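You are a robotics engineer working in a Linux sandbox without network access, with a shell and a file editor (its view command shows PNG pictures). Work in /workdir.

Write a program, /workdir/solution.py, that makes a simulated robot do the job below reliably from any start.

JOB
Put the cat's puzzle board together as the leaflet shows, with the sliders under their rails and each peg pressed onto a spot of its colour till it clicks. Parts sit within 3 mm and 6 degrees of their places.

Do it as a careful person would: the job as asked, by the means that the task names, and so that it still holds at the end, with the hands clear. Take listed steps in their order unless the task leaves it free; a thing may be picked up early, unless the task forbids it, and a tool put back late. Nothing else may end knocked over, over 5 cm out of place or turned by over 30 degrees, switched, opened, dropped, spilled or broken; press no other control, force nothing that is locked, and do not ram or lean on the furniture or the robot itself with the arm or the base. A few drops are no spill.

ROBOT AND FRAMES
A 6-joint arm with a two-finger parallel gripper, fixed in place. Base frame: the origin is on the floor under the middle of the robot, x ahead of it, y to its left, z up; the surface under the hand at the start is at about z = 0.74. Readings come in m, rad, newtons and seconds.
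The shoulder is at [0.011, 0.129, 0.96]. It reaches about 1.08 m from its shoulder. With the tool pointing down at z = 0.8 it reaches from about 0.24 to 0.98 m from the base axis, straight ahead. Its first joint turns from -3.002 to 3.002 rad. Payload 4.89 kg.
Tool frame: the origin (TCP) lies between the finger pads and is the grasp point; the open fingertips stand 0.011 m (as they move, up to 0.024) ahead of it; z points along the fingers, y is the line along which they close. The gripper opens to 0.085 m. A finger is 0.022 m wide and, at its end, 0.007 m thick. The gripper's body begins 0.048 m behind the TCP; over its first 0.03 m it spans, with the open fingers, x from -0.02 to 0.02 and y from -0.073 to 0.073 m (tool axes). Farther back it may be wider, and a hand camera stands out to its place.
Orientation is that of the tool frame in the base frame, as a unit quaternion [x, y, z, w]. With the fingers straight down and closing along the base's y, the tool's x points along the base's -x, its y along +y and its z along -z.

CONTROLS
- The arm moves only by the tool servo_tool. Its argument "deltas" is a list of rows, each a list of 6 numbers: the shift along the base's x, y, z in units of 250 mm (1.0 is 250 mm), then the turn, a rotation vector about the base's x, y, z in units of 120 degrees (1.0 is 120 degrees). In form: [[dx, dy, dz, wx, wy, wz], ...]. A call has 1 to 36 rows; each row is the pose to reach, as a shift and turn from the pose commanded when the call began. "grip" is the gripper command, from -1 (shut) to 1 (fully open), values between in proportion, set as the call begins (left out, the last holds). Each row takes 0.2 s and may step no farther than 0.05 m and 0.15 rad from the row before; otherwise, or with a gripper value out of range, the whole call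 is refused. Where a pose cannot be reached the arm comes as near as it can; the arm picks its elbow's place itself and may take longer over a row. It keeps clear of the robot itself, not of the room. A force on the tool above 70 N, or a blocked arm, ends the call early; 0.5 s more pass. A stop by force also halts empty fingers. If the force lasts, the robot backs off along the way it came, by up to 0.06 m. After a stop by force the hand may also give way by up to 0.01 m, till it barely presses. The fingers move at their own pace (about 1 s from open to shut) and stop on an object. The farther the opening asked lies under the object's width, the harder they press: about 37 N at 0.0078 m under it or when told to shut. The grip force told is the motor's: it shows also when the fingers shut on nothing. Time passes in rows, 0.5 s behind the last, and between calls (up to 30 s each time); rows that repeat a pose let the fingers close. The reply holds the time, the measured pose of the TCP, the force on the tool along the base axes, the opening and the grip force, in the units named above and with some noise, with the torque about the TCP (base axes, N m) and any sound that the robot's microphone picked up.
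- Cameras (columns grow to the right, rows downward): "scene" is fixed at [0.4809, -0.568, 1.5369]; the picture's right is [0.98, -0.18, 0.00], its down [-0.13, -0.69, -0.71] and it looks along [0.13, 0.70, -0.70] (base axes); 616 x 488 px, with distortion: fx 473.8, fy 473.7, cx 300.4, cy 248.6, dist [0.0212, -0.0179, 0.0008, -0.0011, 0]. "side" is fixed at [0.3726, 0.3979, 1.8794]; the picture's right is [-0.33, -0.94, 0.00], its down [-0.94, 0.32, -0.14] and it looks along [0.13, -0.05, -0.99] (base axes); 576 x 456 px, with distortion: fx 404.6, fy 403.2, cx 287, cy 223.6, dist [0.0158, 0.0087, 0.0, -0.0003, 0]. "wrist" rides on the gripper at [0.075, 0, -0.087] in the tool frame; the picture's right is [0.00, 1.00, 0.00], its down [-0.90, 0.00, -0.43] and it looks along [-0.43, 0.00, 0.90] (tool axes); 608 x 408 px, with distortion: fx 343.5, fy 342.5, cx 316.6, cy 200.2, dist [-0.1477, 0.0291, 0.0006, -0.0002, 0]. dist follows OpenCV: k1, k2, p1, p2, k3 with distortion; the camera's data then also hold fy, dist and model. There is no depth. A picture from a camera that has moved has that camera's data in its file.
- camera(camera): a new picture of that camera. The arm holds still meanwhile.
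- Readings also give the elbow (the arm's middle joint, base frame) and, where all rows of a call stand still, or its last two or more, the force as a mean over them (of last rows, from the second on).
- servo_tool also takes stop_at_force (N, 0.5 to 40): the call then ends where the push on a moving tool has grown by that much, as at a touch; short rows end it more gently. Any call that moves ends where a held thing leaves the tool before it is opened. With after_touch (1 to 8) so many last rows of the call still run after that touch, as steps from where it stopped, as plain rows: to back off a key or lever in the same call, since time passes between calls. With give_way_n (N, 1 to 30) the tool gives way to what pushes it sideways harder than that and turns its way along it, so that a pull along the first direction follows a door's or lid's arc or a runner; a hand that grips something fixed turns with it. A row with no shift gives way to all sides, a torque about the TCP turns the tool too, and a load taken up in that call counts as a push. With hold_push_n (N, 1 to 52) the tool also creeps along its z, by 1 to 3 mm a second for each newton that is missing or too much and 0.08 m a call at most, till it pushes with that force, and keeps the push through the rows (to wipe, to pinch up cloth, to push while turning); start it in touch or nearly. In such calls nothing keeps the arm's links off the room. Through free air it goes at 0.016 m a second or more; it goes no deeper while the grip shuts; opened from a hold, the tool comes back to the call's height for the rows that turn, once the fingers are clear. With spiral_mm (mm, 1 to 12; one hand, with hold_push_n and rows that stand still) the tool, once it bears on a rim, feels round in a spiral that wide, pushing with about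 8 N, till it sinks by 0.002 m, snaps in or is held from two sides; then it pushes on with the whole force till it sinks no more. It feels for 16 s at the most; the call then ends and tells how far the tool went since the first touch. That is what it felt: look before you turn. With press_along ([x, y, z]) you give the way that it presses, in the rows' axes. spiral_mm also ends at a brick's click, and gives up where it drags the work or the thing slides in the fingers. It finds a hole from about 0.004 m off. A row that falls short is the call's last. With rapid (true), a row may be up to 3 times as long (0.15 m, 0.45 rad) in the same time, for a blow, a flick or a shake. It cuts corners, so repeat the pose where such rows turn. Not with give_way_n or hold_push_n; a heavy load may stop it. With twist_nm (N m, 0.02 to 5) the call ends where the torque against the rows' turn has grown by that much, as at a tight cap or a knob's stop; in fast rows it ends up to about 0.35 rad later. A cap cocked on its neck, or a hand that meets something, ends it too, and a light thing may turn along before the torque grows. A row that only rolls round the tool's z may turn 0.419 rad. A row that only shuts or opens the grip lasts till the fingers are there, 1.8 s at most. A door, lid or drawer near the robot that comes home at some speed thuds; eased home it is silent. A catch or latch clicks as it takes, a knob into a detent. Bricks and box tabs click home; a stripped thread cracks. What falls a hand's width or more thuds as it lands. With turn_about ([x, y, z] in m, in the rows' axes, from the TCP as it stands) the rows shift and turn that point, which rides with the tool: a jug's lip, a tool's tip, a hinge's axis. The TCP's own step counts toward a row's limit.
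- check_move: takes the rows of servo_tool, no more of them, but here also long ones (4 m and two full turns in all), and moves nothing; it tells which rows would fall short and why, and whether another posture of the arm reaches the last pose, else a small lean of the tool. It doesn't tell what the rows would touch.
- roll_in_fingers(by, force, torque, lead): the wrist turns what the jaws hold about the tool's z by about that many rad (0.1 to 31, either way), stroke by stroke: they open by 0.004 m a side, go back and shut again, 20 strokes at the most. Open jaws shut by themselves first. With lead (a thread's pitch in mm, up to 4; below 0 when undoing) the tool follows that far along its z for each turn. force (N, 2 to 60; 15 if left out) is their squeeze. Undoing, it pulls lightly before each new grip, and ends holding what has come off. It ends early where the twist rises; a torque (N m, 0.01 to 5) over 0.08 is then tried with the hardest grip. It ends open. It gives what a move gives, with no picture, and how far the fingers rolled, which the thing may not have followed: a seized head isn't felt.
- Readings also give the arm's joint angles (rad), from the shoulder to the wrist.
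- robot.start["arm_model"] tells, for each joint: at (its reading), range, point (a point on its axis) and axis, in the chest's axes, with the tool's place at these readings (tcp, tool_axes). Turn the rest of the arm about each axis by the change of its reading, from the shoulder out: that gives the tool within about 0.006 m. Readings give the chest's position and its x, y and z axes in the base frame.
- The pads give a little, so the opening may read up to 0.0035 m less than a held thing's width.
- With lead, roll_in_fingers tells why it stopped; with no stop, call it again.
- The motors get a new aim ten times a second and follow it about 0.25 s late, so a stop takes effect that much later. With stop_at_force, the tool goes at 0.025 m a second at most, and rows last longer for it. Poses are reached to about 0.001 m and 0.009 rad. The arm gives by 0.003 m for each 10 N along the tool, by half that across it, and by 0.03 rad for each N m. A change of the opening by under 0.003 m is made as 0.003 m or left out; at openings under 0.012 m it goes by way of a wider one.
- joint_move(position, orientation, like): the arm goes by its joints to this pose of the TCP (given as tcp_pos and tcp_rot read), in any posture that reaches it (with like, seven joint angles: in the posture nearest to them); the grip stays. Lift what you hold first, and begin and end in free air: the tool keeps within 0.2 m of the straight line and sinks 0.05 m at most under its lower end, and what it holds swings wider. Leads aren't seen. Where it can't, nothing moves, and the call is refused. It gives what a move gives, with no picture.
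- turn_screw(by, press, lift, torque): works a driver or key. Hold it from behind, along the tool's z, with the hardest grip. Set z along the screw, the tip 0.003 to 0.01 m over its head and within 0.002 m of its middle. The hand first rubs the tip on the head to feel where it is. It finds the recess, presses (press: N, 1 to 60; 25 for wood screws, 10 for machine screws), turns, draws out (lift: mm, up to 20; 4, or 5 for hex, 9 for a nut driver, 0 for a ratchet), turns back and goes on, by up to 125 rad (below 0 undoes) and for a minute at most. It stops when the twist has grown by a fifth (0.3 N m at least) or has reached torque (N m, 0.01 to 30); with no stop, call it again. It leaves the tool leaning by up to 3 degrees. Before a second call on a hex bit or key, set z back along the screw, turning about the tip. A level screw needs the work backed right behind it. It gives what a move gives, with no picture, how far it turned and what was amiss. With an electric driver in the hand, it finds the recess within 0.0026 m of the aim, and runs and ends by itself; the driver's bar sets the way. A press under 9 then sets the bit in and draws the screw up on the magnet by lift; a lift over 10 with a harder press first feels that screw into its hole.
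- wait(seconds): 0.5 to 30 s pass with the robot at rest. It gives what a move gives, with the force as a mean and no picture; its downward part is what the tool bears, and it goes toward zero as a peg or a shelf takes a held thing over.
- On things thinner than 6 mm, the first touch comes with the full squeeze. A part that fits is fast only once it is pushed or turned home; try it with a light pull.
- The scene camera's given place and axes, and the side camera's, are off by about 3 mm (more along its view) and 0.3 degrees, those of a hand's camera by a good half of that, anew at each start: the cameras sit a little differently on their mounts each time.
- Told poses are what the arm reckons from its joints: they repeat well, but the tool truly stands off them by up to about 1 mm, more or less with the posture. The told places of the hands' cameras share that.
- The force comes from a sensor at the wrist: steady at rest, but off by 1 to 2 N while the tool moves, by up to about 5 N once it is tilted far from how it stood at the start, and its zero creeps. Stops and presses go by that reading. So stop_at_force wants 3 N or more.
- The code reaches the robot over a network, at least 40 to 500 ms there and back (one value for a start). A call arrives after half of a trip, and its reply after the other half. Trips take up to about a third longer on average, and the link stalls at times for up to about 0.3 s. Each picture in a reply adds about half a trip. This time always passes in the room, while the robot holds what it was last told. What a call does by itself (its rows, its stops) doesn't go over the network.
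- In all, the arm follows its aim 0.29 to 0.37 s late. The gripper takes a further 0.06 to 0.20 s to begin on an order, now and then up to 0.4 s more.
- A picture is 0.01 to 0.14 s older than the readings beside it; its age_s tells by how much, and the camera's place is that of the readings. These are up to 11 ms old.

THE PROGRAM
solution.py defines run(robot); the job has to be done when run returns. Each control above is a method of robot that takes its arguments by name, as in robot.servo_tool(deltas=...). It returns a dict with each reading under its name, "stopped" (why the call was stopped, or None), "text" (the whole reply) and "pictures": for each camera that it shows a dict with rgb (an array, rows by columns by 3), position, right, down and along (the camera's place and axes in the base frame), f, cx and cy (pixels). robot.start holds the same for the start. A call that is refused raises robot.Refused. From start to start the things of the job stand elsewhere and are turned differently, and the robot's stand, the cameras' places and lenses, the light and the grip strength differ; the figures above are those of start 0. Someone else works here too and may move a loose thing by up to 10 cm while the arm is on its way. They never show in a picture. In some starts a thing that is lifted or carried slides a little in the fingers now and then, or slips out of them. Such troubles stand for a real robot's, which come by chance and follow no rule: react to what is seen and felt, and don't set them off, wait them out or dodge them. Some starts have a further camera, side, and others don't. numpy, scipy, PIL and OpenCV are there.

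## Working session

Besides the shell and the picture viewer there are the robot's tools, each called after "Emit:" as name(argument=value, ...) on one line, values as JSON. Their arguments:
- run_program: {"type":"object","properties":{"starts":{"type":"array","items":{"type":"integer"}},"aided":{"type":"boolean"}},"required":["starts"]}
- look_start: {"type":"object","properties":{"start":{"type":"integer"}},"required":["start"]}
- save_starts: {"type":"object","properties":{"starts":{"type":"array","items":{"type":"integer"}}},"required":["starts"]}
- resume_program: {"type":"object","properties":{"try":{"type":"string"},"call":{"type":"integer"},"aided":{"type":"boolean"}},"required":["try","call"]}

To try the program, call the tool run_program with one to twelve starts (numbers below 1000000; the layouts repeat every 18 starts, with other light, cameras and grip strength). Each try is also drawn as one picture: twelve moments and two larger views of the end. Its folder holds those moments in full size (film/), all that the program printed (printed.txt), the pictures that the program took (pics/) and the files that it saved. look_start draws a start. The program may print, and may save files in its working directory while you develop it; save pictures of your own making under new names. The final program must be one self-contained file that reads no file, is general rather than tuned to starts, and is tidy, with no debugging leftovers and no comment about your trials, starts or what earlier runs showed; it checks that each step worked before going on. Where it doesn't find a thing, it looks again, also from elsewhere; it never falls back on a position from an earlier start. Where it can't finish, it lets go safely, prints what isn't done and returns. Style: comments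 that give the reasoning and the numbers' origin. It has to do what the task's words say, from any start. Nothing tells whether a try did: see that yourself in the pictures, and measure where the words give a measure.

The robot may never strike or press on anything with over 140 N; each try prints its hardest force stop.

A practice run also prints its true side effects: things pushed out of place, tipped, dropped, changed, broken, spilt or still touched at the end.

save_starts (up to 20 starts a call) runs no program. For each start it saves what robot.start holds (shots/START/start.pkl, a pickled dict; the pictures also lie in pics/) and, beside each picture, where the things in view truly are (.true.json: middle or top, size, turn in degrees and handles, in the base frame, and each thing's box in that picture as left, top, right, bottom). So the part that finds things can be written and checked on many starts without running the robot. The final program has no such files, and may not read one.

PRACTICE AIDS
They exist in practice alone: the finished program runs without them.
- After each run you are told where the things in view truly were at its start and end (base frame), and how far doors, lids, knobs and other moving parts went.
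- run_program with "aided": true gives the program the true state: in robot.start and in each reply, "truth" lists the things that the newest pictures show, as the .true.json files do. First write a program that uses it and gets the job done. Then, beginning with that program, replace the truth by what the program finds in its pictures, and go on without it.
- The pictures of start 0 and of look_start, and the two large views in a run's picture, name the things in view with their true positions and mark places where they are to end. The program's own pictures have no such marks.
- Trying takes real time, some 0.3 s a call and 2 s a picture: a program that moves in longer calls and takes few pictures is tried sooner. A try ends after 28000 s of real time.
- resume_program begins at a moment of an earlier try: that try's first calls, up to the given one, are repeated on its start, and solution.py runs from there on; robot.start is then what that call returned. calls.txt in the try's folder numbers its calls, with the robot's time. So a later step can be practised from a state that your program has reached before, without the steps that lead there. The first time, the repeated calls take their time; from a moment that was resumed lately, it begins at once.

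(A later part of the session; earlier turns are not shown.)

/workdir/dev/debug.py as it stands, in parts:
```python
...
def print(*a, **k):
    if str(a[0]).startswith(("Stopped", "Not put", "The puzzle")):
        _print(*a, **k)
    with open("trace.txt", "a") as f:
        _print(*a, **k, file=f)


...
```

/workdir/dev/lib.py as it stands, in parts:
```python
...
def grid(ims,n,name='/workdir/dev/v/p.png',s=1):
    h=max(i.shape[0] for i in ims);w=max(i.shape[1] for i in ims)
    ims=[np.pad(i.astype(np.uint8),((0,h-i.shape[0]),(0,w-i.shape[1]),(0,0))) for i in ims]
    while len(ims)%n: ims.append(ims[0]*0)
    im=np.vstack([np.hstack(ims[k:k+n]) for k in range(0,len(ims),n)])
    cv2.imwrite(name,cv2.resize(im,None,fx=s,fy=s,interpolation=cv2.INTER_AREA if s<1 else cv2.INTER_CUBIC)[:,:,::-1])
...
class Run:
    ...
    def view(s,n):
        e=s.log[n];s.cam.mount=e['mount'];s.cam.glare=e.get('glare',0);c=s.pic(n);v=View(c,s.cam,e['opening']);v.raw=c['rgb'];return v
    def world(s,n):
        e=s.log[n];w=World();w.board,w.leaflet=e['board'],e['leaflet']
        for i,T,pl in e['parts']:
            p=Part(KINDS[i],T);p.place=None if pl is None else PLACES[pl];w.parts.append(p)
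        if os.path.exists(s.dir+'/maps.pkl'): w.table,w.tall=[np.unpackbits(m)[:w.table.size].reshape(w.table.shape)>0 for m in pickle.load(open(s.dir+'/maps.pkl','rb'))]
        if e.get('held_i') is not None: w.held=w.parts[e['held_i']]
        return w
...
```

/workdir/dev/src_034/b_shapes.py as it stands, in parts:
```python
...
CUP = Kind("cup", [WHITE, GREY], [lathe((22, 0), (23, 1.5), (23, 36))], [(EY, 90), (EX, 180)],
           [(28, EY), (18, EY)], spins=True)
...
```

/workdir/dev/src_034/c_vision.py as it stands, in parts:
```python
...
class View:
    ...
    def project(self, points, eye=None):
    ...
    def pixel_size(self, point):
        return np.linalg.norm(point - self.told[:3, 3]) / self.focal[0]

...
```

```bash
cd /workdir/dev; cat src/g_job.py
```

```text
# ---------------------------------------------------------------- the job

DOWN = np.diag([-1.0, 1, -1])  # fingers straight down, camera on the robot's side
OVERHEAD = TABLE + 0.34  # the tool's height for surveys: above the leaflet and anything else on a table
OVER_PARTS = 0.1  # the empty hand travels this high, so it clears even an upright that someone has moved
SLIDE = 24 * MM  # a part may slide down by about a pad's width (22 mm) in the jaws before it falls out
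CARRY_GAP = SLIDE + 8 * MM
# Shifts in the board's frame at which a part is tried again. Under a firm push a peg's mouth finds its stud
# from about 1 mm off, and a drum has 1.2 mm of play at each end between its uprights.
PEG_HOPS = [heading(angle * DEG) * radius * MM
            for radius, first in ((1.3, 0), (2.4, 30)) for angle in range(first, 360, 60)]
DRUM_HOPS = [EX * shift * MM for shift in (1.5, -1.5, 3, -3)]
ROUNDS = 25  # moves and second looks allowed for each place; without setbacks it takes one to three


class Job:
    def __init__(self, robot):
        self.robot, self.arm, self.world, self.camera = robot, Arm(robot), World(), Camera()
        self.hold = None  # the held part's pose in the tool frame
        self.empty = 0  # at a smaller opening than this the jaws have lost it
        self.doubt = None  # where something has gone wrong and needs a second look
        self.looks = 0  # second looks so far
        self.trying = None  # the tool's pose for the grip or the release that is under way

    # ------------------------------------------------------------ looking

    def cloud(self):
        """Points on all that moves with the tool; empty jaws open fully on the way, to clear the camera's view."""
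        held = self.world.held
        if held:
            return np.vstack([hand_cloud(self.arm.opening), apply(self.hold, held.kind.skin[::3])])
        return hand_cloud(self.arm.opening, OPEN)

    def picture_from(self, goal, relief):
        """Travels to a pose, or to as near above it as there is room for, and takes a picture."""
        arm, held, cloud = self.arm, self.world.held, self.cloud()
        # A part is carried low and at 0.1 m/s, so that it doesn't get far if it slips out.
        options = {"gap": CARRY_GAP, "step": 0.021} if held else {"opening": OPEN, "floor": OVER_PARTS}
        arm.travel(arm.lifted(arm.reachable(goal), relief, cloud, 15 * MM), relief, cloud, pause=1, **options)
        return self.picture()

    def picture(self):
        arm = self.arm
        view = View(self.robot.camera(camera="wrist")["pictures"]["wrist"], self.camera, arm.opening)
        arm.pose = pose(arm.pose[:3, 3], view.tool[:3, :3])
        arm.aim = turned(arm.aim, 0.3 * turn_between(arm.aim, arm.pose), arm.aim[:3, 3])
        if self.world.held:
            self.world.held.pose = view.tool @ self.hold
            view.fingers |= view.paint(self.world.held.pieces, grow=3)
        return view

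    def overview(self, middle):
        """Six pictures from overhead that cover the table round a point."""
        self.arm.rise(max(OVERHEAD - self.arm.pose[2, 3], 0))
        side, nothing = np.sign(self.arm.pose[1, 3] - middle[1]) or 1, Relief(World())
        return [self.picture_from(pose((middle[0] + dx, middle[1] + side * dy, OVERHEAD), DOWN), nothing)
                for dx, dy in ((-0.17, 0.33), (-0.17, 0), (-0.17, -0.33), (0.03, -0.33), (0.03, 0), (0.03, 0.33))]

    def look_round(self, point, distance=0.32, rolls=(-85, 0, 85)):
        """Pictures of a point from several sides: the camera swings round as the tool rolls."""
        relief = Relief(self.world)
        goals = [pose(point - axes @ (LENS + distance * LENS_AXES[:, 2]), axes)
                 for axes in (turn(EZ * roll * DEG) @ DOWN for roll in rolls)]
        last_joint = self.arm.linkage.solve(np.array([self.arm.aim, goals[0], goals[-1]]))[0][:, 5]
        order = 1 if abs(last_joint[1] - last_joint[0]) < abs(last_joint[2] - last_joint[0]) else -1
        return [self.picture_from(goal, relief) for goal in goals[::order]]

    def survey(self):
        """Finds the board, the table and the parts, and calibrates the hand camera on the board."""
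        fixed = [View(picture, Camera()) for name, picture in self.robot.start["pictures"].items() if name != "wrist"]
        guess = find_board(fixed) if fixed else None
        middles = [np.array([0.75, y]) for y in (0, 0.4, -0.4)]  # three sweeps cover all that the arm reaches
        for middle in middles if guess is None else [guess[:3, 3]] + middles:
            self.camera.mount = np.eye(4)
            world = self.world = World()
            views = self.overview(middle)
            world.board = find_board(views)
            if world.board is None:
                continue
            self.camera.learn_glare(views, world.board)
            world.map_table(views)
            close = self.look_round(world.board[:3, 3])
            rough = fit_board(world.board, close, [], reaches=(12, 8, 5))[0]
            world.board = calibrate(self.camera, rough, views + close)
            note("survey", "", world.board, fit_board(world.board, close, [])[1], self.camera.glare, *self.camera.mount[:3, 3] / MM)
            if fit_board(world.board, close, [])[1] > 0.7:
                world.find_leaflet(views)  # more exactly, now that the camera is calibrated
                world.search(views + close)
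                return
        raise Trouble("the board is nowhere to be seen")

    def look_again(self):
        """After a setback: looks at the board, frees the hand, looks round where it happened and, for what
        is still missing, further afield. Each time the camera stands a little differently."""
        arm, world = self.arm, self.world
        self.looks += 1
        swing = np.sin(2.4 * self.looks)  # steps by the golden angle never repeat
        rolls = np.array([-85, 0, 85]) + 25 * swing
        if world.held and arm.opening < self.empty:
            world.parts.remove(world.held)
            world.held = None
        if world.held:
            self.draw_off_board()
        arm.rise(np.clip(TABLE + 0.2 - arm.pose[2, 3], 0, 0.1))
        try:
            world.review_board(self.look_round(world.board[:3, 3], rolls=rolls))
        except Trouble:
            world.review_board(self.overview(world.board[:3, 3]))
        if world.held:
            self.put_aside()
        views = self.look_round(np.r_[self.doubt[:2], TABLE], rolls=rolls)
        world.update(views)
        if world.on_board(self.doubt):
            world.review_board(views)
        if world.missing():
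            views = self.overview(world.board[:3, 3] + (0.05 * swing, 0.15 * swing, 0))
            world.find_leaflet(views)
            world.update(views)
        self.doubt = None

    # ------------------------------------------------------------ taking and setting down

    def pick(self, part, move):
        """Takes a last look at the part, feels down round it and checks by the opening that the jaws have it."""
        arm, world = self.arm, self.world
        part.pose = move.start
        tool = part.pose @ move.grip
        world.update([self.picture_from(shifted(tool, -BACK * tool[:3, 2]), Relief(world))])
        if part not in world.parts or np.linalg.norm(part.pose[:3, 3] - move.start[:3, 3]) > 8 * MM:
            raise Trouble(f"the {part.kind.name} is no longer where it was")
        note("pick", part.kind.name, part.pose @ move.grip, tool)
        tool, opening = part.pose @ move.grip, min(move.width + PLAY, OPEN)
        if Relief(world, without=[part]).headroom(apply(tool, hand_cloud(opening)), Relief.TIGHT) < -MM:
            raise Trouble(f"something is in the way of the {part.kind.name}")
        arm.set_jaws(opening)
        relief, cloud = Relief(world), hand_cloud(opening)
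        arm.travel(arm.lifted(shifted(tool, EZ * 5 * MM), relief, cloud, 6 * MM), relief, cloud, gap=6 * MM)
        if arm.feel(tool, force=7) and arm.pose[2, 3] > tool[2, 3] + 2.5 * MM:
            raise Trouble(f"the fingers met something on the way to the {part.kind.name}")
        # About half of the full squeeze spares the cup's thin wall, and keeps a peg held by its ends from shooting out.
        asked = move.width - 5 * MM if on_ends(move.grip[:3, 1]) else move.width - 4 * MM if part.kind is CUP else 0
        self.empty = max(asked + MM, 0.6 * move.width - 3 * MM)
        arm.set_jaws(asked)
        if not self.empty < arm.opening < move.width + 3 * MM:
            arm.set_jaws(opening)
            raise Trouble(f"the jaws didn't get the {part.kind.name}")
        world.held, self.hold = part, inverse(arm.pose) @ part.pose
        self.hold[1, 3] = inverse(move.grip)[1, 3]  # the jaws draw the part into their middle

    def draw_off_board(self):
        """Over the board, lifts the held part the first bit by feel: were it fast, the board would come with it."""
        arm, world, part = self.arm, self.world, self.world.held
        part.pose = arm.pose @ self.hold
        if world.on_board(part.middle) and arm.is_fast():
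            studs = [place for place in world.open_places() if part.kind in PEGS and place.kind is part.kind and
                     np.linalg.norm((world.board @ place.pose - part.pose)[:3, 3]) < 12 * MM]
            self.let_go()
            # A peg that holds fast and is right down on a stud of its colour has snapped on, heard or not.
            if studs and self.press(part, studs[0]):
                part.place = studs[0]
            else:  # it may have slid in the jaws, so only new pictures can tell where it is
                world.parts.remove(part)
            raise Trouble(f"the {part.kind.name} is fast to the board")

    def carry(self, T):
        """Brings the held part over pose T and looks at what is below; returns that view."""
        arm, world, part = self.arm, self.world, self.world.held
        view = self.picture_from(shifted(T @ inverse(self.hold), EZ * HOVER), Relief(world))
        if arm.opening < self.empty:
            raise Trouble(f"the {part.kind.name} has slipped out")
        if world.on_board(T[:3, 3]):
            world.track_board([view])
        world.update([view])
        return view

    def let_go(self, place=None):
        """Opens the jaws and rises; the part stays where they held it, or in a place."""
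        arm, world, part = self.arm, self.world, self.world.held
        part.pose, part.place = world.board @ place.pose if place else arm.pose @ self.hold, place
        world.held = None
        arm.set_jaws(min(arm.opening + PLAY + 2 * MM, OPEN))
        arm.rise(25 * MM)

    def set_down(self, T):
        arm, part = self.arm, self.world.held
        self.carry(T)
        if Relief(self.world).headroom(apply(T, part.kind.skin), Relief.TIGHT) < -2 * MM:
            raise Trouble("the free spot has been taken")
        # However the part may have shifted in the jaws, it or the fingers touch the table before they open.
        tool = T @ inverse(self.hold)
        room = apply(tool, hand_cloud(arm.opening))[:, 2].min() - TABLE
        arm.feel(shifted(tool, -EZ * (room + 4 * MM)), force=5)
        note("down", "", arm.pose, tool)
        self.let_go()
        part.pose = T
        if part.kind.squat and T[2, 2] > 0.7:
            part.pose = part.kind.lying(turn(swing_to(T[:3, 2], EZ)) @ T[:3, :3], np.r_[part.middle[:2], TABLE])

    def put_aside(self):
        """Sets the held part down, so that it can be looked at and taken afresh."""
        part = self.world.held
        as_held = (inverse(self.hold)[None], np.array([self.arm.opening]), 0)
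        move = Planner(self.arm.linkage, self.world, part, as_held).move_to_table(0, [part.pose], part.middle)
        if move is None:
            raise Trouble(f"there is no room to set the {part.kind.name} down")
        self.set_down(move.end)

    # ------------------------------------------------------------ putting in

    def tool_for(self, seat, offset):
        """The tool's pose that has the held part this far from its seat, both given in the board's frame."""
        return self.world.board @ shifted(seat, offset) @ inverse(self.hold)

    def slide_in(self, place, seat):
        """A slider comes down before the track's open end and goes along under the rails."""
        arm, world, part = self.arm, self.world, self.world.held
        if not world.in_track(part):
            self.carry(world.board @ shifted(seat, place.way))
            if not arm.feel(self.tool_for(seat, place.way - EZ * 5 * MM), force=4):
                raise Trouble("the slider doesn't come down on the board")
        # It bears on the board now, which tells how it really sits in the jaws.
        offset = apply(inverse(world.board), (arm.pose @ self.hold)[:3, 3]) - seat[:3, 3]
        note("touch", offset / MM)
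        self.hold = inverse(arm.pose) @ shifted(arm.pose @ self.hold, -EZ * offset[2])
        # It goes in half way up the 1.5 mm of play that it has under the rails.
        float_ = EZ * 0.7 * MM
        arm.follow([self.tool_for(seat, offset * EX + float_)])
        goal = self.tool_for(seat, float_)
        arm.feel(goal, force=6)
        note("slid", "", arm.pose, goal)
        self.let_go(place if np.linalg.norm(arm.pose[:3, 3] - goal[:3, 3]) < 2.5 * MM else None)

    def line_up(self, place, seat):
        """Brings the held part over its place; returns its seat, as the last look has it.

        Pegs and drums have to be true to a millimetre. Seen in one picture with what they go on, the
        errors of the camera and the arm cancel.
        """
        world, part = self.world, self.world.held
        view = self.carry(world.board @ shifted(seat, place.way))
        self.arm.clicked = False
        if part.kind in DRUMS:
            upright = min((other for other in world.parts if other.kind is UPRIGHT and other.place),
                          key=lambda other: np.linalg.norm(other.middle - view.eye[:3, 3]))
            spread = [3 * MM, 3 * MM, 0, 0, 0, 0]
            T, agreement = fit_part(UPRIGHT, upright.pose, [view], world.solids(without=upright), spread)
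            note("upright", "", T, upright.pose, agreement)
            if agreement > 0.5:
                seat = shifted(seat, (T - upright.pose)[:3, 3] @ world.board[:3, :3])
        if part.kind in PEGS + DRUMS:
            T, agreement = fit_held(part.kind, part.pose, view)
            shift = apply(T, part.kind.middle) - part.middle
            note("held", "", T, part.pose, agreement, *shift @ view.tool[:3, :3] / MM)
            if agreement < 0.55 or np.linalg.norm(shift) > 3 * MM:
                raise Trouble(f"the {part.kind.name} has shifted in the jaws")
            self.hold = shifted(self.hold, shift @ view.tool[:3, :3])
        self.arm.move(self.tool_for(seat, place.way + EZ * HOVER))
        return seat

    def height(self, seat):
        """How far the held part is above its seat."""
        return self.arm.pose[2, 3] - self.tool_for(seat, 0 * EZ)[2, 3]

    def lower(self, seat, shift=0 * EZ, force=5):
        """Lowers the held part over its seat till it bears on something."""
        if not self.arm.feel(self.tool_for(seat, shift - EZ * (8 * MM + force * GIVE)), force=force):
            raise Trouble(f"the {self.world.held.kind.name} meets nothing at its place")
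        note("touch", "", self.arm.pose, self.tool_for(seat, 0 * EZ))

    def hop_in(self, seat, hops, height, force):
        """Lowers the held part, here and then at each of the hops, till it gets below a height over its seat.
        Dragging it round in a spiral would swing it in the jaws."""
        arm, hops = self.arm, list(hops)
        self.lower(seat, force=force)
        while self.height(seat) > height and not arm.clicked:
            if not hops:
                raise Trouble(f"the {self.world.held.kind.name} doesn't find its way in")
            hop, up = hops.pop(0), EZ * 5 * MM
            arm.follow([shifted(arm.aim, up), self.tool_for(seat, hop + EZ * self.height(seat) + up)])
            self.lower(seat, hop, force)

    def hang_in(self, place, seat):
        """A drum goes down between two uprights till its axle lies in their notches."""
        self.hop_in(self.line_up(place, seat), DRUM_HOPS, 3 * MM, force=5)
        self.let_go(place)

    def sink_in(self, place, seat):
        """The pin, an upright, a cup or a cover goes into its hole."""
        arm, seat = self.arm, self.line_up(place, seat)
        self.lower(seat)
        first, depth = self.height(seat), place.way[2]
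        if first > 2.5 * MM:
            # It stands on the rim, or it has slid down in the jaws and is in already.
            arm.push(10, spiral_mm=3)
            last = self.height(seat)
            note("pushed", round(last / MM, 1))
            if arm.opening < self.empty:
                raise Trouble(f"the {place.kind.name} has slipped out")
            sunk = last < max(depth - 8 * MM, 3 * MM) or first - last > 0.6 * depth
            if not (sunk or (last < SLIDE and arm.is_caught())):
                raise Trouble(f"the {place.kind.name} doesn't find its way in")
        self.let_go(place)

    def snap_on(self, place, seat):
        """A peg stands 9.5 mm high on top of its stud, and 6 mm high once its mouth is over it."""
        arm, peg, seat = self.arm, self.world.held, self.line_up(place, seat)
        self.hop_in(seat, PEG_HOPS, 8 * MM, force=18)
        if self.height(seat) < 1.5 * MM and not arm.clicked:
            raise Trouble(f"the {peg.kind.name} is down without a click")
        # Aiming 12 mm too deep makes some 30 N; beyond that the peg only slides in the jaws.
        arm.feel(shifted(arm.aim, -EZ * (self.height(seat) + 12 * MM)), force=40)
        note("pressed", arm.clicked, arm.pose, self.tool_for(seat, 0 * EZ))
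        self.let_go()
        if not arm.clicked:
            self.press(peg, place)
        if arm.clicked:  # a peg that was pressed aslant may only snap as the push comes off
            peg.place, peg.pose = place, self.world.board @ place.pose

    def press(self, peg, place):
        """Presses on a peg's head with the shut fingers, which can't slide down it as the open ones do.
        Tells whether the head is then as low as that of a seated peg."""
        arm, axes = self.arm, self.arm.aim[:3, :3]
        peg.pose = self.world.board @ place.pose
        tool = pose(apply(peg.pose, EZ * peg.kind.height) - axes[:, 2] * tip_lead(0), axes)
        arm.move(shifted(tool, EZ * 25 * MM))
        arm.set_jaws(0)
        arm.feel(shifted(tool, -EZ * 5 * MM), force=6)
        note("head", "", arm.pose, tool)
        if arm.pose[2, 3] > tool[2, 3] - 2 * MM:  # any lower, and there is no peg under them
            arm.push(52)  # the most that the robot holds; a push fit may take 45 N
        note("head pressed", arm.clicked, arm.pose, tool)
        down = abs(arm.pose[2, 3] - tool[2, 3]) < 2 * MM
        arm.rise(25 * MM)
        return down

    # ------------------------------------------------------------ the steps in their order

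    def choose(self, place):
        """The part to take next and its move. If others box it in, one of those has to go first."""
        world, linkage = self.world, self.arm.linkage
        loose = [part for part in world.parts if not part.place]
        # The nearest first; but one that has fallen on the board is in the way there, so it goes before all.
        wanted = [part for part in loose if part.kind is place.kind]
        wanted.sort(key=lambda part: np.linalg.norm(part.middle - self.arm.pose[:3, 3]) - world.on_board(part.middle))
        for part in wanted:
            move = Planner(linkage, world, part).first_move(place)
            if move:
                return part, move
        for part in wanted:
            ends = np.array([part.middle, (world.board @ place.pose)[:3, 3]])
            gaps = {other: np.linalg.norm(other.middle - ends, axis=1).min()
                    for other in loose if other is not part and not world.in_track(other)}
            others = sorted((other for other in gaps if gaps[other] < 0.15), key=gaps.get)
            # The nearest few whose absence opens a route; the last of them is certainly in the way.
            count = next((n for n in range(1, len(others) + 1)
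                          if Planner(linkage, world, part, without=others[:n]).first_move(place)), 0)
            for other in others[:count][::-1]:
                move = Planner(linkage, world, other).clearing_move()
                if move:
                    return other, move
        raise Trouble(f"no {place.kind.name} can be " + ("got at" if wanted else "found"))

    def advance(self, place):
        """Makes one move towards filling a place."""
        world = self.world
        part, move = self.choose(place)
        note("move", part.kind.name, move)
        kind, seat = part.kind, inverse(world.board) @ move.end
        put_in = (self.slide_in if kind in SLIDERS else self.snap_on if kind in PEGS else
                  self.hang_in if kind in DRUMS else self.sink_in)
        self.trying = move.start @ move.grip
        self.pick(part, move)
        if not world.in_track(part):
            self.draw_off_board()
        self.trying = move.end @ move.grip
        if not move.last:
            self.set_down(move.end)
            return
        put_in(place, seat)
        views = self.look_round(part.middle, 0.19, (-50, 50))
        world.track_board(views)
        if part.place:
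            world.check_seat(part, views)
        if not part.place:
            raise Trouble(f"the {part.kind.name} doesn't sit in its place")

    def work(self):
        """Fills the places in their order, and checks the whole board once more at the end."""
        self.survey()
        world, rounds = self.world, Counter()
        if world.missing():
            self.doubt = world.board[:3, 3]
        while True:
            place = next(iter(world.open_places()), None)
            rounds[place] += 1
            self.trying = None
            if rounds[place] > ROUNDS:
                raise Trouble("too many setbacks")
            try:
                if self.doubt is not None:
                    self.look_again()
                elif place:
                    self.advance(place)
                else:
                    world.review_board(self.look_round(world.board[:3, 3], 0.3))
                    if not world.open_places():
                        return
                    self.doubt = world.board[:3, 3]
            except Trouble as why:
                print("Setback:", why)
                self.doubt = self.arm.pose[:3, 3]
                world.failed += [] if self.trying is None else [self.trying]

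    def leave(self):
        """Ends with the jaws empty and the hand well above everything."""
        arm, world = self.arm, self.world
        try:
            if world.held:
                self.draw_off_board()
                self.put_aside()
        except Trouble:
            if world.held:
                arm.feel(shifted(arm.aim, EZ * (TABLE - arm.aim[2, 3])), force=5)
                arm.set_jaws(min(arm.opening + PLAY, OPEN))
        arm.rise(max(OVERHEAD - arm.pose[2, 3], 0))


def run(robot):
    job = Job(robot)
    for stage in job.work, job.leave:
        try:
            stage()
        except Trouble as why:
            print("Stopped:", why)
    left = [place.kind.name for place in job.world.open_places()]
    print("Not put in: " + ", ".join(left) if left else "The puzzle is put together.")
```

```bash
cd /workdir/dev; cat debug.py harness_cup.py mk_resume.py ed.py; ls ../runs/039_start287 ../runs/039_start287/pics
```

```text
# ======== development only ========
import pickle as _pk
np.set_printoptions(precision=1, suppress=True, linewidth=200)
_LOG = []
_print = print


def print(*a, **k):
    if str(a[0]).startswith(("Stopped", "Not put", "The puzzle")):
        _print(*a, **k)
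    with open("trace.txt", "a") as f:
        _print(*a, **k, file=f)


_STATE = {"t": 0, "n": 0, "job": None, "truth": {}}
_tilt = lambda T, s=-1: round(float(np.degrees(np.arccos(np.clip(s * T[2, 2], -1, 1)))))


def note(tag, what="", A=None, B=None, *more):
    r = lambda ms: [round(float(m), 2) for m in ms]
    if isinstance(A, Move):
        print(f"\n== {what} t={_STATE['t']} call {_STATE['n']} cost {A.cost:.1f} w {A.width*1000:.0f} tilt {_tilt(A.start@A.grip)}>{_tilt(A.end@A.grip)} last {A.last} at {np.round(A.start[:3,3]*1000)}")
    elif A is not None and np.ndim(B) == 2:
        print(f"  # {tag} {what} d={(A[:3,3]-B[:3,3])*1000} r={np.degrees(turn_between(B,A))}", *r(more))
    elif A is not None:
        print(f"  # {tag} {what} at {A[:3,3]*1000} tilt {_tilt(A,1)}", *r((B,) + more))
    else:
        print("  #", tag, what)


def _same(kind, t):
    return all(x in t["name"] for x in kind.name.split()) and not (kind is CUP and "cover" in t["name"])


class _Spy:
    def __init__(s, r):
        s.r, s.start, s.Refused = r, r.start, r.Refused

    def __getattr__(s, name):
        f = getattr(s.r, name)

        def call(**k):
            try:
                r = f(**k)
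            except s.r.Refused as e:
                print("  REFUSED", e)
                raise
            _STATE["n"] += 1
            j = _STATE["job"]
            if name == "camera":
                w = j.world
                _LOG.append(dict(n=_STATE["n"], cam=k["camera"], opening=j.arm.opening, truth=r.get("truth"), board=w.board, mount=j.camera.mount, glare=j.camera.glare,
                                 leaflet=w.leaflet, parts=[(KINDS.index(p.kind), p.pose, PLACES.index(p.place) if p.place else None) for p in w.parts],
                                 held=(KINDS.index(w.held.kind), j.hold) if w.held else None, held_i=w.parts.index(w.held) if w.held else None))
                _pk.dump(_LOG, open("log.pkl", "wb"))
                _pk.dump((np.packbits(w.table), np.packbits(w.tall)), open("maps.pkl", "wb"))
                print(f"  {_STATE['n']} picture")
                if w.held and r.get("truth"):
                    T = j.arm.pose @ j.hold
                    c = apply(T, w.held.kind.middle)
                    ts = [t for t in r["truth"] if _same(w.held.kind, t)]
                    if ts:
                        t = min(ts, key=lambda t: np.linalg.norm(c - t["centre"]))
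                        print(f"  # TRUE held {w.held.kind.name} d={(t['centre']-c)*1000} in tool {(t['centre']-c)@j.arm.pose[:3,:3]*1000} tilt {t['tilt']} for {_tilt(T,1)}")
            else:
                _STATE["t"] = r["time"]
                known = ("time", "tcp_", "ft_force", "wrist_torque", "opening", "finger_force", "joint", "elbow", "chest", "truth")
                extra = " | ".join(l for l in r["text"].splitlines() if not l.startswith(known))[:330]
                if "heard" in extra and "keys" not in _STATE:
                    _STATE["keys"] = 1
                    print("  KEYS", list(r), r.get("heard"))
                o = {a: (round(b, 2) if isinstance(b, float) else b) for a, b in k.items() if a not in ("deltas", "press_along")}
                print(f"  {_STATE['n']} t={r['time']} rows {len(k.get('deltas', []))} {o or ''} p={np.array(r['tcp_pos'])*1000} F={r['ft_force']} o={r['opening']*1000:.1f}/{r['finger_force']} {extra}")
            return r
        return call


_init = Job.__init__


def _spy_init(self, robot):
    _STATE["job"] = self
    _init(self, _Spy(robot))


Job.__init__ = _spy_init


def run(robot):
    job = Job(robot)
    job.survey()
    w = job.world
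    cups = sorted((p for p in w.parts if p.kind is CUP), key=lambda p: np.linalg.norm(p.middle[:2]))
    wells = [p for p in PLACES if p.kind is CUP]
    cup = cups[0]
    w.parts.remove(cups[1])
    job.look_round(np.r_[cup.middle[:2], TABLE])
    cup.pose = turned(cup.pose, cup.pose[:3, 0] * np.pi, cup.middle)
    job.choose = lambda place: (cup, Planner(job.arm.linkage, w, cup).first_move(place))
    for k in range(7):
        try:
            job.advance(wells[0])
        except Trouble as why:
            print("Setback:", why)
            if cup not in w.parts or w.held:
                break
        job.look_round(np.r_[cup.middle[:2], TABLE], rolls=(-95, -10, 75))
        if cup.place:
            break
    job.leave()
"""Harness: rebuilds the program's knowledge for start 4006 at the cup's slip and goes on from there."""
import pickle,base64,zlib,sys,numpy as np
L=pickle.load(open('/workdir/runs/037_start4006/log.pkl','rb')); maps=pickle.load(open('/workdir/runs/037_start4006/maps.pkl','rb'))
e=L[-1]
blob=base64.b64encode(zlib.compress(pickle.dumps(dict(mount=e['mount'].tolist(),glare=e['glare'],leaflet=e['leaflet'].tolist(),table=bytes(maps[0]),tall=bytes(maps[1]))))).decode()
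open('/workdir/solution.py','a').write(f'''

def _survey(self):
    import base64, zlib
    s = _pk.loads(zlib.decompress(base64.b64decode("{blob}")))
    w = self.world
    self.camera.mount, self.camera.glare, w.leaflet = np.array(s["mount"]), s["glare"], np.array(s["leaflet"])
    w.table, w.tall = (np.unpackbits(np.frombuffer(s[k], np.uint8))[:w.table.size].reshape(w.table.shape) > 0 for k in ("table", "tall"))
    w.board = pose((0.7893, -0.0005, TABLE), turn(EZ * -90 * DEG))
    w.parts = [Part(p.kind, w.board @ p.pose, p) for p in PLACES[:15]]
    w.parts += [Part(k, pose((x, y, TABLE))) for k, x, y in ((CUP, 0.625, 0.347), (COVER, 0.879, -0.319), (COVER, 0.716, -0.238))]
    self.looks = 6
    self.doubt = self.arm.pose[:3, 3]
    self.look_again()


Job.survey = _survey
ROUNDS = 4
''')
def sub(p,a,b,n=1):
    p='/workdir/dev/src/'+p
    s=open(p).read();assert s.count(a)>=1,(p,a[:60]);assert n!=1 or s.count(a)==1,(p,a[:60],s.count(a));open(p,'w').write(s.replace(a,b))
def between(p,a,b,new):
    p='/workdir/dev/src/'+p
    s=open(p).read();i=s.index(a);j=s.index(b,i);open(p,'w').write(s[:i]+new+s[j:])
../runs/039_start287:
calls.txt
film
film.png
log.pkl
maps.pkl
pics
printed.txt
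solution.py
trace.txt

../runs/039_start287/pics:
000_scene.json
000_scene.png
000_side.json
000_side.png
000_wrist.json
000_wrist.png
004_wrist.json
004_wrist.png
006_wrist.json
006_wrist.png
009_wrist.json
009_wrist.png
011_wrist.json
011_wrist.png
014_wrist.json
014_wrist.png
016_wrist.json
016_wrist.png
019_wrist.json
019_wrist.png
021_wrist.json
021_wrist.png
024_wrist.json
024_wrist.png
027_wrist.json
027_wrist.png
029_wrist.json
029_wrist.png
032_wrist.json
032_wrist.png
036_wrist.json
036_wrist.png
047_wrist.json
047_wrist.png
055_wrist.json
055_wrist.png
057_wrist.json
057_wrist.png
060_wrist.json
060_wrist.png
064_wrist.json
064_wrist.png
074_wrist.json
074_wrist.png
081_wrist.json
081_wrist.png
084_wrist.json
084_wrist.png
086_wrist.json
086_wrist.png
089_wrist.json
089_wrist.png
098_wrist.json
098_wrist.png
107_wrist.json
107_wrist.png
110_wrist.json
110_wrist.png
112_wrist.json
112_wrist.png
114_wrist.json
114_wrist.png
117_wrist.json
117_wrist.png
```

```bash
cd /workdir/dev; cat xlib.py | head -60; cat lib.py | head -60; cat t49.py t50.py; grep -v "rows" ../runs/039_start287/trace.txt | cut -c1-200 | head -120
```

```text
import numpy as np, cv2, pickle, time
from scipy.spatial.transform import Rotation as Rot
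def unit(v): v=np.asarray(v,float); return v/np.linalg.norm(v)
def rz(a): return Rot.from_rotvec([0,0,a]).as_matrix()
def rv(v): return Rot.from_rotvec(v).as_matrix()
def pose(p=(0,0,0),R=np.eye(3)):
    T=np.eye(4);T[:3,:3]=R;T[:3,3]=p;return T
DOWN=np.diag([-1.,1,-1])
CAMP=np.array([0.075,0,-0.0868]); CAMR=np.array([[0,1,0],[-0.9025,0,-0.4308],[-0.4308,0,0.9025]]).T
class Kin:
    def __init__(s,start):
        m=start['arm_model']; k=[0,1,3,4,5,6]
        s.at=np.array(m['at'])[k]; s.rng=np.array(m['range'])[k]; s.pt=np.array(m['point'])[k]+start['chest position']; s.ax=np.array(m['axis'])[k]
        s.ax/=np.linalg.norm(s.ax,axis=1)[:,None]
        s.T0=pose(np.array(m['tcp'])+start['chest position'],Rot.from_matrix(np.array(m['tool_axes']).T).as_matrix())
        n=s.ax[1]; flat=lambda v: np.linalg.norm(v-n*(v@n))
        s.a2=flat(s.pt[2]-s.pt[1]); s.a3=flat(s.pt[3]-s.pt[2]); s.d4=(s.pt[4]-s.pt[0])@n
        s.d5=-(s.pt[5]-s.pt[4])@s.ax[4]; s.d6=(s.T0[:3,3]-s.pt[4])@s.ax[5]
        s.off=0; s.off=s.at-s.ik(s.T0)[0]
    def ik(s,T):
        z=T[:3,2]; W=T[:3,3]-z*s.d6-s.pt[0]
        q1=np.arctan2(W[1],W[0])-np.arcsin(s.d4/np.hypot(W[0],W[1]))
        n=np.array([-np.sin(q1),np.cos(q1),0]); e=np.array([np.cos(q1),np.sin(q1),0])
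        a5=unit(np.cross(n,z)); V=W+a5*s.d5; r,h=V@e,V[2]; d=np.hypot(r,h)
        q3=np.arccos(np.clip((d*d-s.a2**2-s.a3**2)/(2*s.a2*s.a3),-1,1))
        q2=np.arctan2(r,h)-np.arctan2(s.a3*np.sin(q3),s.a2+s.a3*np.cos(q3))
        q4=q2+q3+np.arctan2(-a5[2],-a5@e)
        q5=np.arccos(z@n); q6=np.arctan2(-T[:3,1]@a5,T[:3,0]@a5)
        return np.array([q1,q2,q3,q4,q5,q6])+s.off, s.a2+s.a3-d
    def fk(s,q):
        T=np.eye(4)
        for a,p,d in zip(s.ax,s.pt,q-s.at):
            R=rv(a*d); T=T@pose(p-R@p,R)
        return T@s.T0
class X:
    def __init__(s,robot):
        s.r=robot; s.last=robot.start; s.sync(); s.pics=[]; s.kin=Kin(robot.start)
    def meas(s): return pose(s.last['tcp_pos'],Rot.from_quat(s.last['tcp_rot']).as_matrix())
    def sync(s): s.T=s.meas()
    @property
    def p(s): return s.T[:3,3].copy()
    @property
    def R(s): return s.T[:3,:3].copy()
    def follow(s,Ts,hold=0,say=False,**kw):
        Ts=list(Ts)+[Ts[-1]]*hold
        while Ts:
            n=len(Ts) if len(Ts)<=20 else 18
            part,Ts=Ts[:n],Ts[n:]
            rows=[[float(v) for v in np.r_[(T[:3,3]-s.p)/0.25,Rot.from_matrix(T[:3,:3]@s.R.T).as_rotvec()/(2*np.pi/3)]] for T in part]
            s.last=s.r.servo_tool(deltas=rows,**kw)
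            if say: print(s.last['text'])
            s.T=part[-1]
            if s.last['stopped']:
                print('STOP',s.last['stopped']); s.sync(); break
            if np.linalg.norm(s.p-s.last['tcp_pos'])>0.004:
                print('OFF',s.p,s.last['text']); s.sync(); break
        return s.last
    def go(s,p=None,R=None,step=0.045,ang=0.14,**kw):
        p=s.p if p is None else np.asarray(p,float); R=s.R if R is None else R
        dp=p-s.p; w=Rot.from_matrix(R@s.R.T).as_rotvec()
import glob,pickle,time,sys
_src=''.join(open(f).read() for f in sorted(glob.glob('/workdir/dev/src/*.py')))+'\nVERBOSE=[0]\n'+open('/workdir/dev/debug.py').read().split('def _same')[0].replace('r = lambda ms','if not VERBOSE[0]: return\n    r = lambda ms')
open('/workdir/dev/_all.py','w').write(_src.replace('def print(','def _unused('))
sys.path.insert(0,'/workdir/dev')
from _all import *
np.set_printoptions(precision=3,suppress=True,linewidth=200)
PAL=np.array([(0,0,0),(90,130,110),(230,210,170),(120,60,40),(255,255,255),(130,130,140),(25,25,25),(200,90,60),(255,0,0),(255,255,0),(0,60,255),(0,255,255),(255,140,0),(0,220,0),(170,0,255)],np.uint8)
def loadp(run): return pickle.load(open(f'/workdir/runs/{run}/pics.pkl','rb'))
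def mkviews(P):
    cams={k:Camera() for k in('scene','side','wrist')}
    return cams,[View(c,cams[c['cam']],c['opening'] if c['cam']=='wrist' else None) for c in P]
def grid(ims,n,name='/workdir/dev/v/p.png',s=1):
    h=max(i.shape[0] for i in ims);w=max(i.shape[1] for i in ims)
    ims=[np.pad(i.astype(np.uint8),((0,h-i.shape[0]),(0,w-i.shape[1]),(0,0))) for i in ims]
    while len(ims)%n: ims.append(ims[0]*0)
    im=np.vstack([np.hstack(ims[k:k+n]) for k in range(0,len(ims),n)])
    cv2.imwrite(name,cv2.resize(im,None,fx=s,fy=s,interpolation=cv2.INTER_AREA if s<1 else cv2.INTER_CUBIC)[:,:,::-1])
def draw(im,v,pieces,col=(255,0,255)):
    m=v.paint(pieces).astype(np.uint8);im[(cv2.dilate(m,np.ones((3,3),np.uint8))-m)>0]=col
import json,os
from PIL import Image
class Run:
    def __init__(s,name):
        s.dir=f'/workdir/runs/{name}';s.log={e['n']:e for e in pickle.load(open(s.dir+'/log.pkl','rb'))};s.cam=Camera()
        fs=sorted((f for f in glob.glob(s.dir+'/pics/*.json') if not f.split('/')[-1].startswith('000_') and 'true' not in f),key=lambda f:int(f.split('/')[-1].split('_')[0]))
        assert len(fs)==len(s.log),(len(fs),len(s.log))
        s.files=dict(zip(sorted(s.log),[f[:-5] for f in fs]))
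        for n in sorted(s.log)[:3]: s.view(n)
    def pic(s,n):
        f=s.files[n];c=json.load(open(f+'.json'));c['rgb']=np.array(Image.open(f+'.png').convert('RGB'));return c
    def view(s,n):
        e=s.log[n];s.cam.mount=e['mount'];s.cam.glare=e.get('glare',0);c=s.pic(n);v=View(c,s.cam,e['opening']);v.raw=c['rgb'];return v
    def world(s,n):
        e=s.log[n];w=World();w.board,w.leaflet=e['board'],e['leaflet']
        for i,T,pl in e['parts']:
            p=Part(KINDS[i],T);p.place=None if pl is None else PLACES[pl];w.parts.append(p)
        if os.path.exists(s.dir+'/maps.pkl'): w.table,w.tall=[np.unpackbits(m)[:w.table.size].reshape(w.table.shape)>0 for m in pickle.load(open(s.dir+'/maps.pkl','rb'))]
        if e.get('held_i') is not None: w.held=w.parts[e['held_i']]
        return w
def show_edges(v,kind,T,reach=5,s=2,box=None,solids=()):
    im=cv2.resize(v.raw,None,fx=s,fy=s,interpolation=cv2.INTER_CUBIC)
    pts,nr,out=part_edges(v,kind.pieces,kind.colours,solids,T,reach);px=v.project(pts)
    for p,n,o in zip(px,nr,out):
        cv2.circle(im,tuple(np.int32((p+.5)*s)),1,(255,0,255) if np.isfinite(o) else (255,0,0),-1)
        if np.isfinite(o) and abs(o)>1.3: cv2.circle(im,tuple(np.int32((p+n*o+.5)*s)),1,(255,255,255),-1)
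    return im if box is None else im[box[1]*s:box[3]*s,box[0]*s:box[2]*s]
from pix import *
L=layouts(); R=runs(); s=int(sys.argv[1]); d=R[s]; print(d); cam=Camera(); ps=wrists(d)[1:10]; views=[View(load(p),cam,0.085) for p in ps[:6]]
w=World(); w.board=find_board(views); cam.learn_glare(views,w.board)
w.map_table(views); close=[View(load(p),cam,0.085) for p in ps[6:]]
w.board=calibrate(cam,fit_board(w.board,close,[],reaches=(12,8,5))[0],views+close); w.find_leaflet(views)
w.search(views+close)
for p in w.parts: print(p.kind.name,p.middle,p.pose[2,2].round(2),p.kind.is_flat(p.pose))
ims=[]
for v in views:
    im=v.rgb.copy()
    for p in w.parts: draw(im,v,p.pieces)
    ims.append(im)
grid(ims,3,s=0.8)
from pix import *
L=layouts(); bad=0; cs=[]
for d in sorted(glob.glob('/workdir/shots/*')):
    s=int(d.split('/')[-1])
    if s%18 not in L: continue
    st=pickle.load(open(d+'/start.pkl','rb')); e=L[s%18]
    fixed=[View(p,Camera()) for n,p in st['pictures'].items() if n!='wrist']; B=find_board(fixed)
    c=Camera(); View(st['pictures']['wrist'],c,0.085); cs.append((c.cast[0],s,fixed[0].camera.cast[0]))
    if B is None or np.linalg.norm((B-e['board'])[:3,3])>0.03: print(s,len(fixed),None if B is None else (B-e['board'])[:3,3])
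cs.sort(); print(np.array(cs[:4]+cs[-8:]))
  3 picture
  5 picture
  7 picture
  9 picture
  11 picture
  13 picture
  15 picture
  17 picture
  19 picture
  # survey  at [672.1  11.8 740. ] tilt 0 0.99 0.77 2.26 2.29 -2.83
  # new upright at [896.9 373.8 740. ] tilt 0 0.99 0.96 1.0
  # new cover at [ 643.5 -443.4  740. ] tilt 0 0.96 0.98 1.0
  # new cover at [ 707.5 -268.7  740. ] tilt 0 0.91 0.99 1.0
  # new upright at [614.  228.3 740. ] tilt 0 0.88 0.98 1.0
  # new upright at [676.  351.2 740. ] tilt 0 0.93 0.94 1.0
  # new cup at [545.1 248.4 740. ] tilt 0 0.89 0.93 1.0
  # new cup at [550.6 338.7 740. ] tilt 0 0.94 0.94 1.0
  # new cup at [ 909.1 -189.7  763. ] tilt 90 0.43 1.0 0.0
  # new green drum at [889.6 156.8 740. ] tilt 0 0.72 0.98 1.0
  # new purple drum at [494.3 110.4 740. ] tilt 0 0.9 0.96 1.0
  # new orange peg at [ 550.8 -363.3  751.8] tilt 94 0.93 0.97 1.0
  # new orange peg at [ 598.6 -224.6  751.8] tilt 94 0.98 0.96 1.0
  # new orange peg at [ 740.1 -434.1  751.8] tilt 94 0.98 0.94 1.0
  # new teal peg at [ 556.5 -265.7  752.9] tilt 100 0.91 0.89 1.0
  # new teal peg at [ 818.7 -242.6  752.9] tilt 100 0.92 0.87 1.0
  # new teal peg at [ 846.8 -424.7  752.9] tilt 100 0.91 0.85 1.0
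  # new stop pin at [ 742.4 -350.4  740. ] tilt 0 0.98 0.76 1.0
  # new blue slider at [ 827.3 -324.6  740. ] tilt 0 0.98 0.97 1.0
  # new yellow slider at [ 480.7 -231.   740. ] tilt 0 0.99 1.0 1.0
  # new red slider at [ 571.8 -601.8  740. ] tilt 0 1.0 0.98 1.0
  21 picture
  23 picture
  25 picture

== cup t=61.5 call 25 cost 5.7 w 46 tilt 50>40 last False at [545. 248. 776.]
  28 picture
  # new cup at [589.4 462.  763. ] tilt 90 0.18 0.99 1.0
  # new cup at [831.7 291.7 763. ] tilt 90 0.24 1.0 1.0
  # new cup at [917.8 196.1 763. ] tilt 90 0.35 1.0 1.0
  # new cup at [1001.6   49.   763. ] tilt 90 0.0 1.0 0.0
  # new stop pin at [686.8 542.8 749. ] tilt 90 0.17 0.34 1.0
  # pick cup d=[5.  0.7 0. ] r=[0. 0. 0.]
  37 picture
  # TRUE held cup d=[-0.2 -0.3  4.7] in tool [ 3.3 -0.1 -3.4] tilt 90 for 90
  # new cup at [549.6 338.9 740. ] tilt 0 0.83 0.93 0.0
  # new stop pin at [897.  187.1 749. ] tilt 90 0.28 0.78 0.0
  # down  d=[-0.3 -0.3 -5. ] r=[-0.  0.  0.]
  43 picture
  45 picture
  47 picture

== cup t=102.3 call 47 cost 2.9 w 46 tilt 40>50 last False at [739. 271. 763.]
  50 picture
  # new cover at [780.3 123.3 765.3] tilt 130 0.05 0.36 0.0
  # new upright at [1163.8  114.5  740. ] tilt 0 0.23 0.12 0.0
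  # new cover at [1165.4  175.1  769.8] tilt 180 0.2 0.1 1.0
  # new cup at [1018.3  530.1  763. ] tilt 90 0.23 1.0 1.0
  # new cup at [1133.2  189.7  763. ] tilt 90 0.2 0.99 1.0
  # new cup at [659.8 522.5 763. ] tilt 90 0.37 1.0 1.0
  # new cup at [1151.3  152.2  763. ] tilt 90 0.25 0.92 1.0
  # new cup at [643.2 451.3 763. ] tilt 90 0.24 0.84 1.0
  # new cup at [1112.1  392.8  763. ] tilt 90 0.17 1.0 0.0
  # new cup at [1108.3  451.1  763. ] tilt 90 0.38 0.95 1.0
  # new cup at [1041.2  413.6  763. ] tilt 90 0.15 0.67 1.0
  # new cup at [1099.8  485.2  763. ] tilt 90 0.28 0.98 1.0
  # new stop pin at [1157.4  133.5  749. ] tilt 90 0.35 0.26 1.0
  # new stop pin at [1169.4  223.5  749. ] tilt 90 0.2 0.2 1.0
  # pick cup d=[-1.3  4.3  0. ] r=[-0.   0.  -0.5]
  58 picture
  # TRUE held cup d=[-0.6  0.1  2. ] in tool [ 1.9 -0.2 -0.9] tilt 180 for 0
  # new upright at [602.7 154.3 746.9] tilt 90 0.55 0.94 0.0
  # new cover at [554.8 334.4 765.3] tilt 130 0.13 0.06 0.0
  # new cup at [538.6 318.5 763. ] tilt 90 0.3 0.72 0.0
  # down  d=[-0.  -0.2 -2.2] r=[0. 0. 0.]
  64 picture
  66 picture
  68 picture

== cup t=141.7 call 68 cost 0.1 w 46 tilt 0>0 last True at [726. 258. 740.]
  70 picture
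  # new stop pin at [980.1 242.5 749. ] tilt 90 0.55 0.81 0.0
  # new stop pin at [963.  333.6 749. ] tilt 90 0.45 0.81 0.0
  # pick cup d=[-1.2  0.5  0. ] r=[0. 0. 0.]
  78 picture
  # TRUE held cup d=[-0.1 -0.7 -0.4] in tool [-0.2 -0.6  0.4] tilt 180 for 0
  # board  d=[-0.   0.2  0. ] r=[0.  0.  0.1] 0.93 192.0
  # touch  d=[ 0.2  0.1 -0.2] r=[0. 0. 0.]
  86 picture
  88 picture
  # board  d=[ 0.  -0.1  0. ] r=[ 0.   0.  -0.1] 0.96 409.0
  # presence cup [100. 100.]
  # judge cup d=[-0.8  0.1 -1.6] r=[-0. -0.  0.] 1.0 -1.55
  90 picture
  92 picture
  94 picture
```

```bash
cd /workdir/dev; cat > c1.py <<'E'
from lib import *
ims=[]
for s in (287,4006,306,304):
    R=Run(f'039_start{s}')
    ns=sorted(R.log)[9:]
    row=[]
    for n in ns:
        e=R.log[n]; w=R.world(n); v=R.view(n)
        cups=[p for p in w.parts if p.kind is CUP]
        if not cups or e['held']: continue
        ts=[t for t in e['truth'] or [] if 'cup' in t['name'] and 'cover' not in t['name']]
        c=cups[0]
        t=min(ts,key=lambda t:np.linalg.norm(c.middle-t['centre'])) if ts else None
        px=v.project(c.middle); r=int(0.045/v.pixel_size(c.middle))
        im=np.pad(v.raw,((200,200),(200,200),(0,0)))[int(px[1])+200-r:int(px[1])+200+r,int(px[0])+200-r:int(px[0])+200+r]
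        if im.size==0: continue
        im=cv2.resize(im,(150,150),interpolation=cv2.INTER_CUBIC)
        cv2.putText(im,f"{s}:{n} {t['tilt'] if t else '?'} {t['centre'][2] if t else 0:.3f}",(2,10),0,0.33,(255,0,0),1)
        row.append(im)
    print(s,len(row))
    ims+= (row+[row[0]*0]*20)[:20]
grid(ims,10)
E
python c1.py; for s in 4006 306 304; do grep -E "touch|pushed|judge|Setback|== " ../runs/039_start$s/trace.txt | cut -c1-150; echo; done
```

```text
287 17
4006 14
306 14
304 17
== cup t=64.4 call 25 cost 5.7 w 46 tilt 50>40 last False at [620. 162. 776.]
== cup t=107.6 call 47 cost 2.9 w 46 tilt 50>40 last False at [698. 332. 763.]
== cup t=145.9 call 68 cost 0.1 w 46 tilt 0>0 last True at [698. 350. 740.]
  # touch  d=[ 0.5 -0.3 16.6] r=[-0.  0.  0.]
  82 t=181.2 rows 10 {'hold_push_n': 10, 'spiral_mm': 3} p=[ 844.7 -115.5  798.3] F=[1.0, -0.8, 0.2] o=45.6/19.5 mean force: [-1.28, 0.95, 7.64] | the
  # pushed 7.6
  # judge cup d=[-1.6 -6.4  7.2] r=[-0. -0. -0.] 0.58 7.18
Setback: the cup doesn't sit in its place

== cup t=60.4 call 25 cost 5.6 w 46 tilt 40>50 last False at [590. 363. 776.]
== cup t=100.1 call 46 cost 2.9 w 46 tilt 50>40 last False at [560. 298. 763.]
== cup t=138.7 call 67 cost 0.1 w 46 tilt 0>0 last True at [578. 294. 740.]
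  # touch  d=[ 0.2  0.6 15.9] r=[ 0. -0.  0.]
  80 t=164.8 rows 10 {'hold_push_n': 10, 'spiral_mm': 3} p=[679.4 385.3 799.5] F=[-0.7, 0.3, 0.6] o=45.6/17.9 mean force: [-3.66, -1.6, 7.8] | the too
  # pushed 8.4
  # judge cup d=[-1.1  6.   8.1] r=[ 0. -0. -0.] 0.59 8.14
Setback: the cup doesn't sit in its place

== cup t=67.4 call 25 cost 5.6 w 46 tilt 40>50 last False at [631. 239. 776.]
== cup t=112.0 call 46 cost 2.9 w 46 tilt 50>40 last False at [612. 274. 763.]
== cup t=156.5 call 67 cost 0.1 w 46 tilt 0>0 last True at [630. 274. 740.]
  # touch  d=[ 0.1  0.3 -0. ] r=[ 0.  0. -0.]
  # judge cup d=[ 0.7  0.6 -1.5] r=[0. 0. 0.] 1.0 -1.46
```

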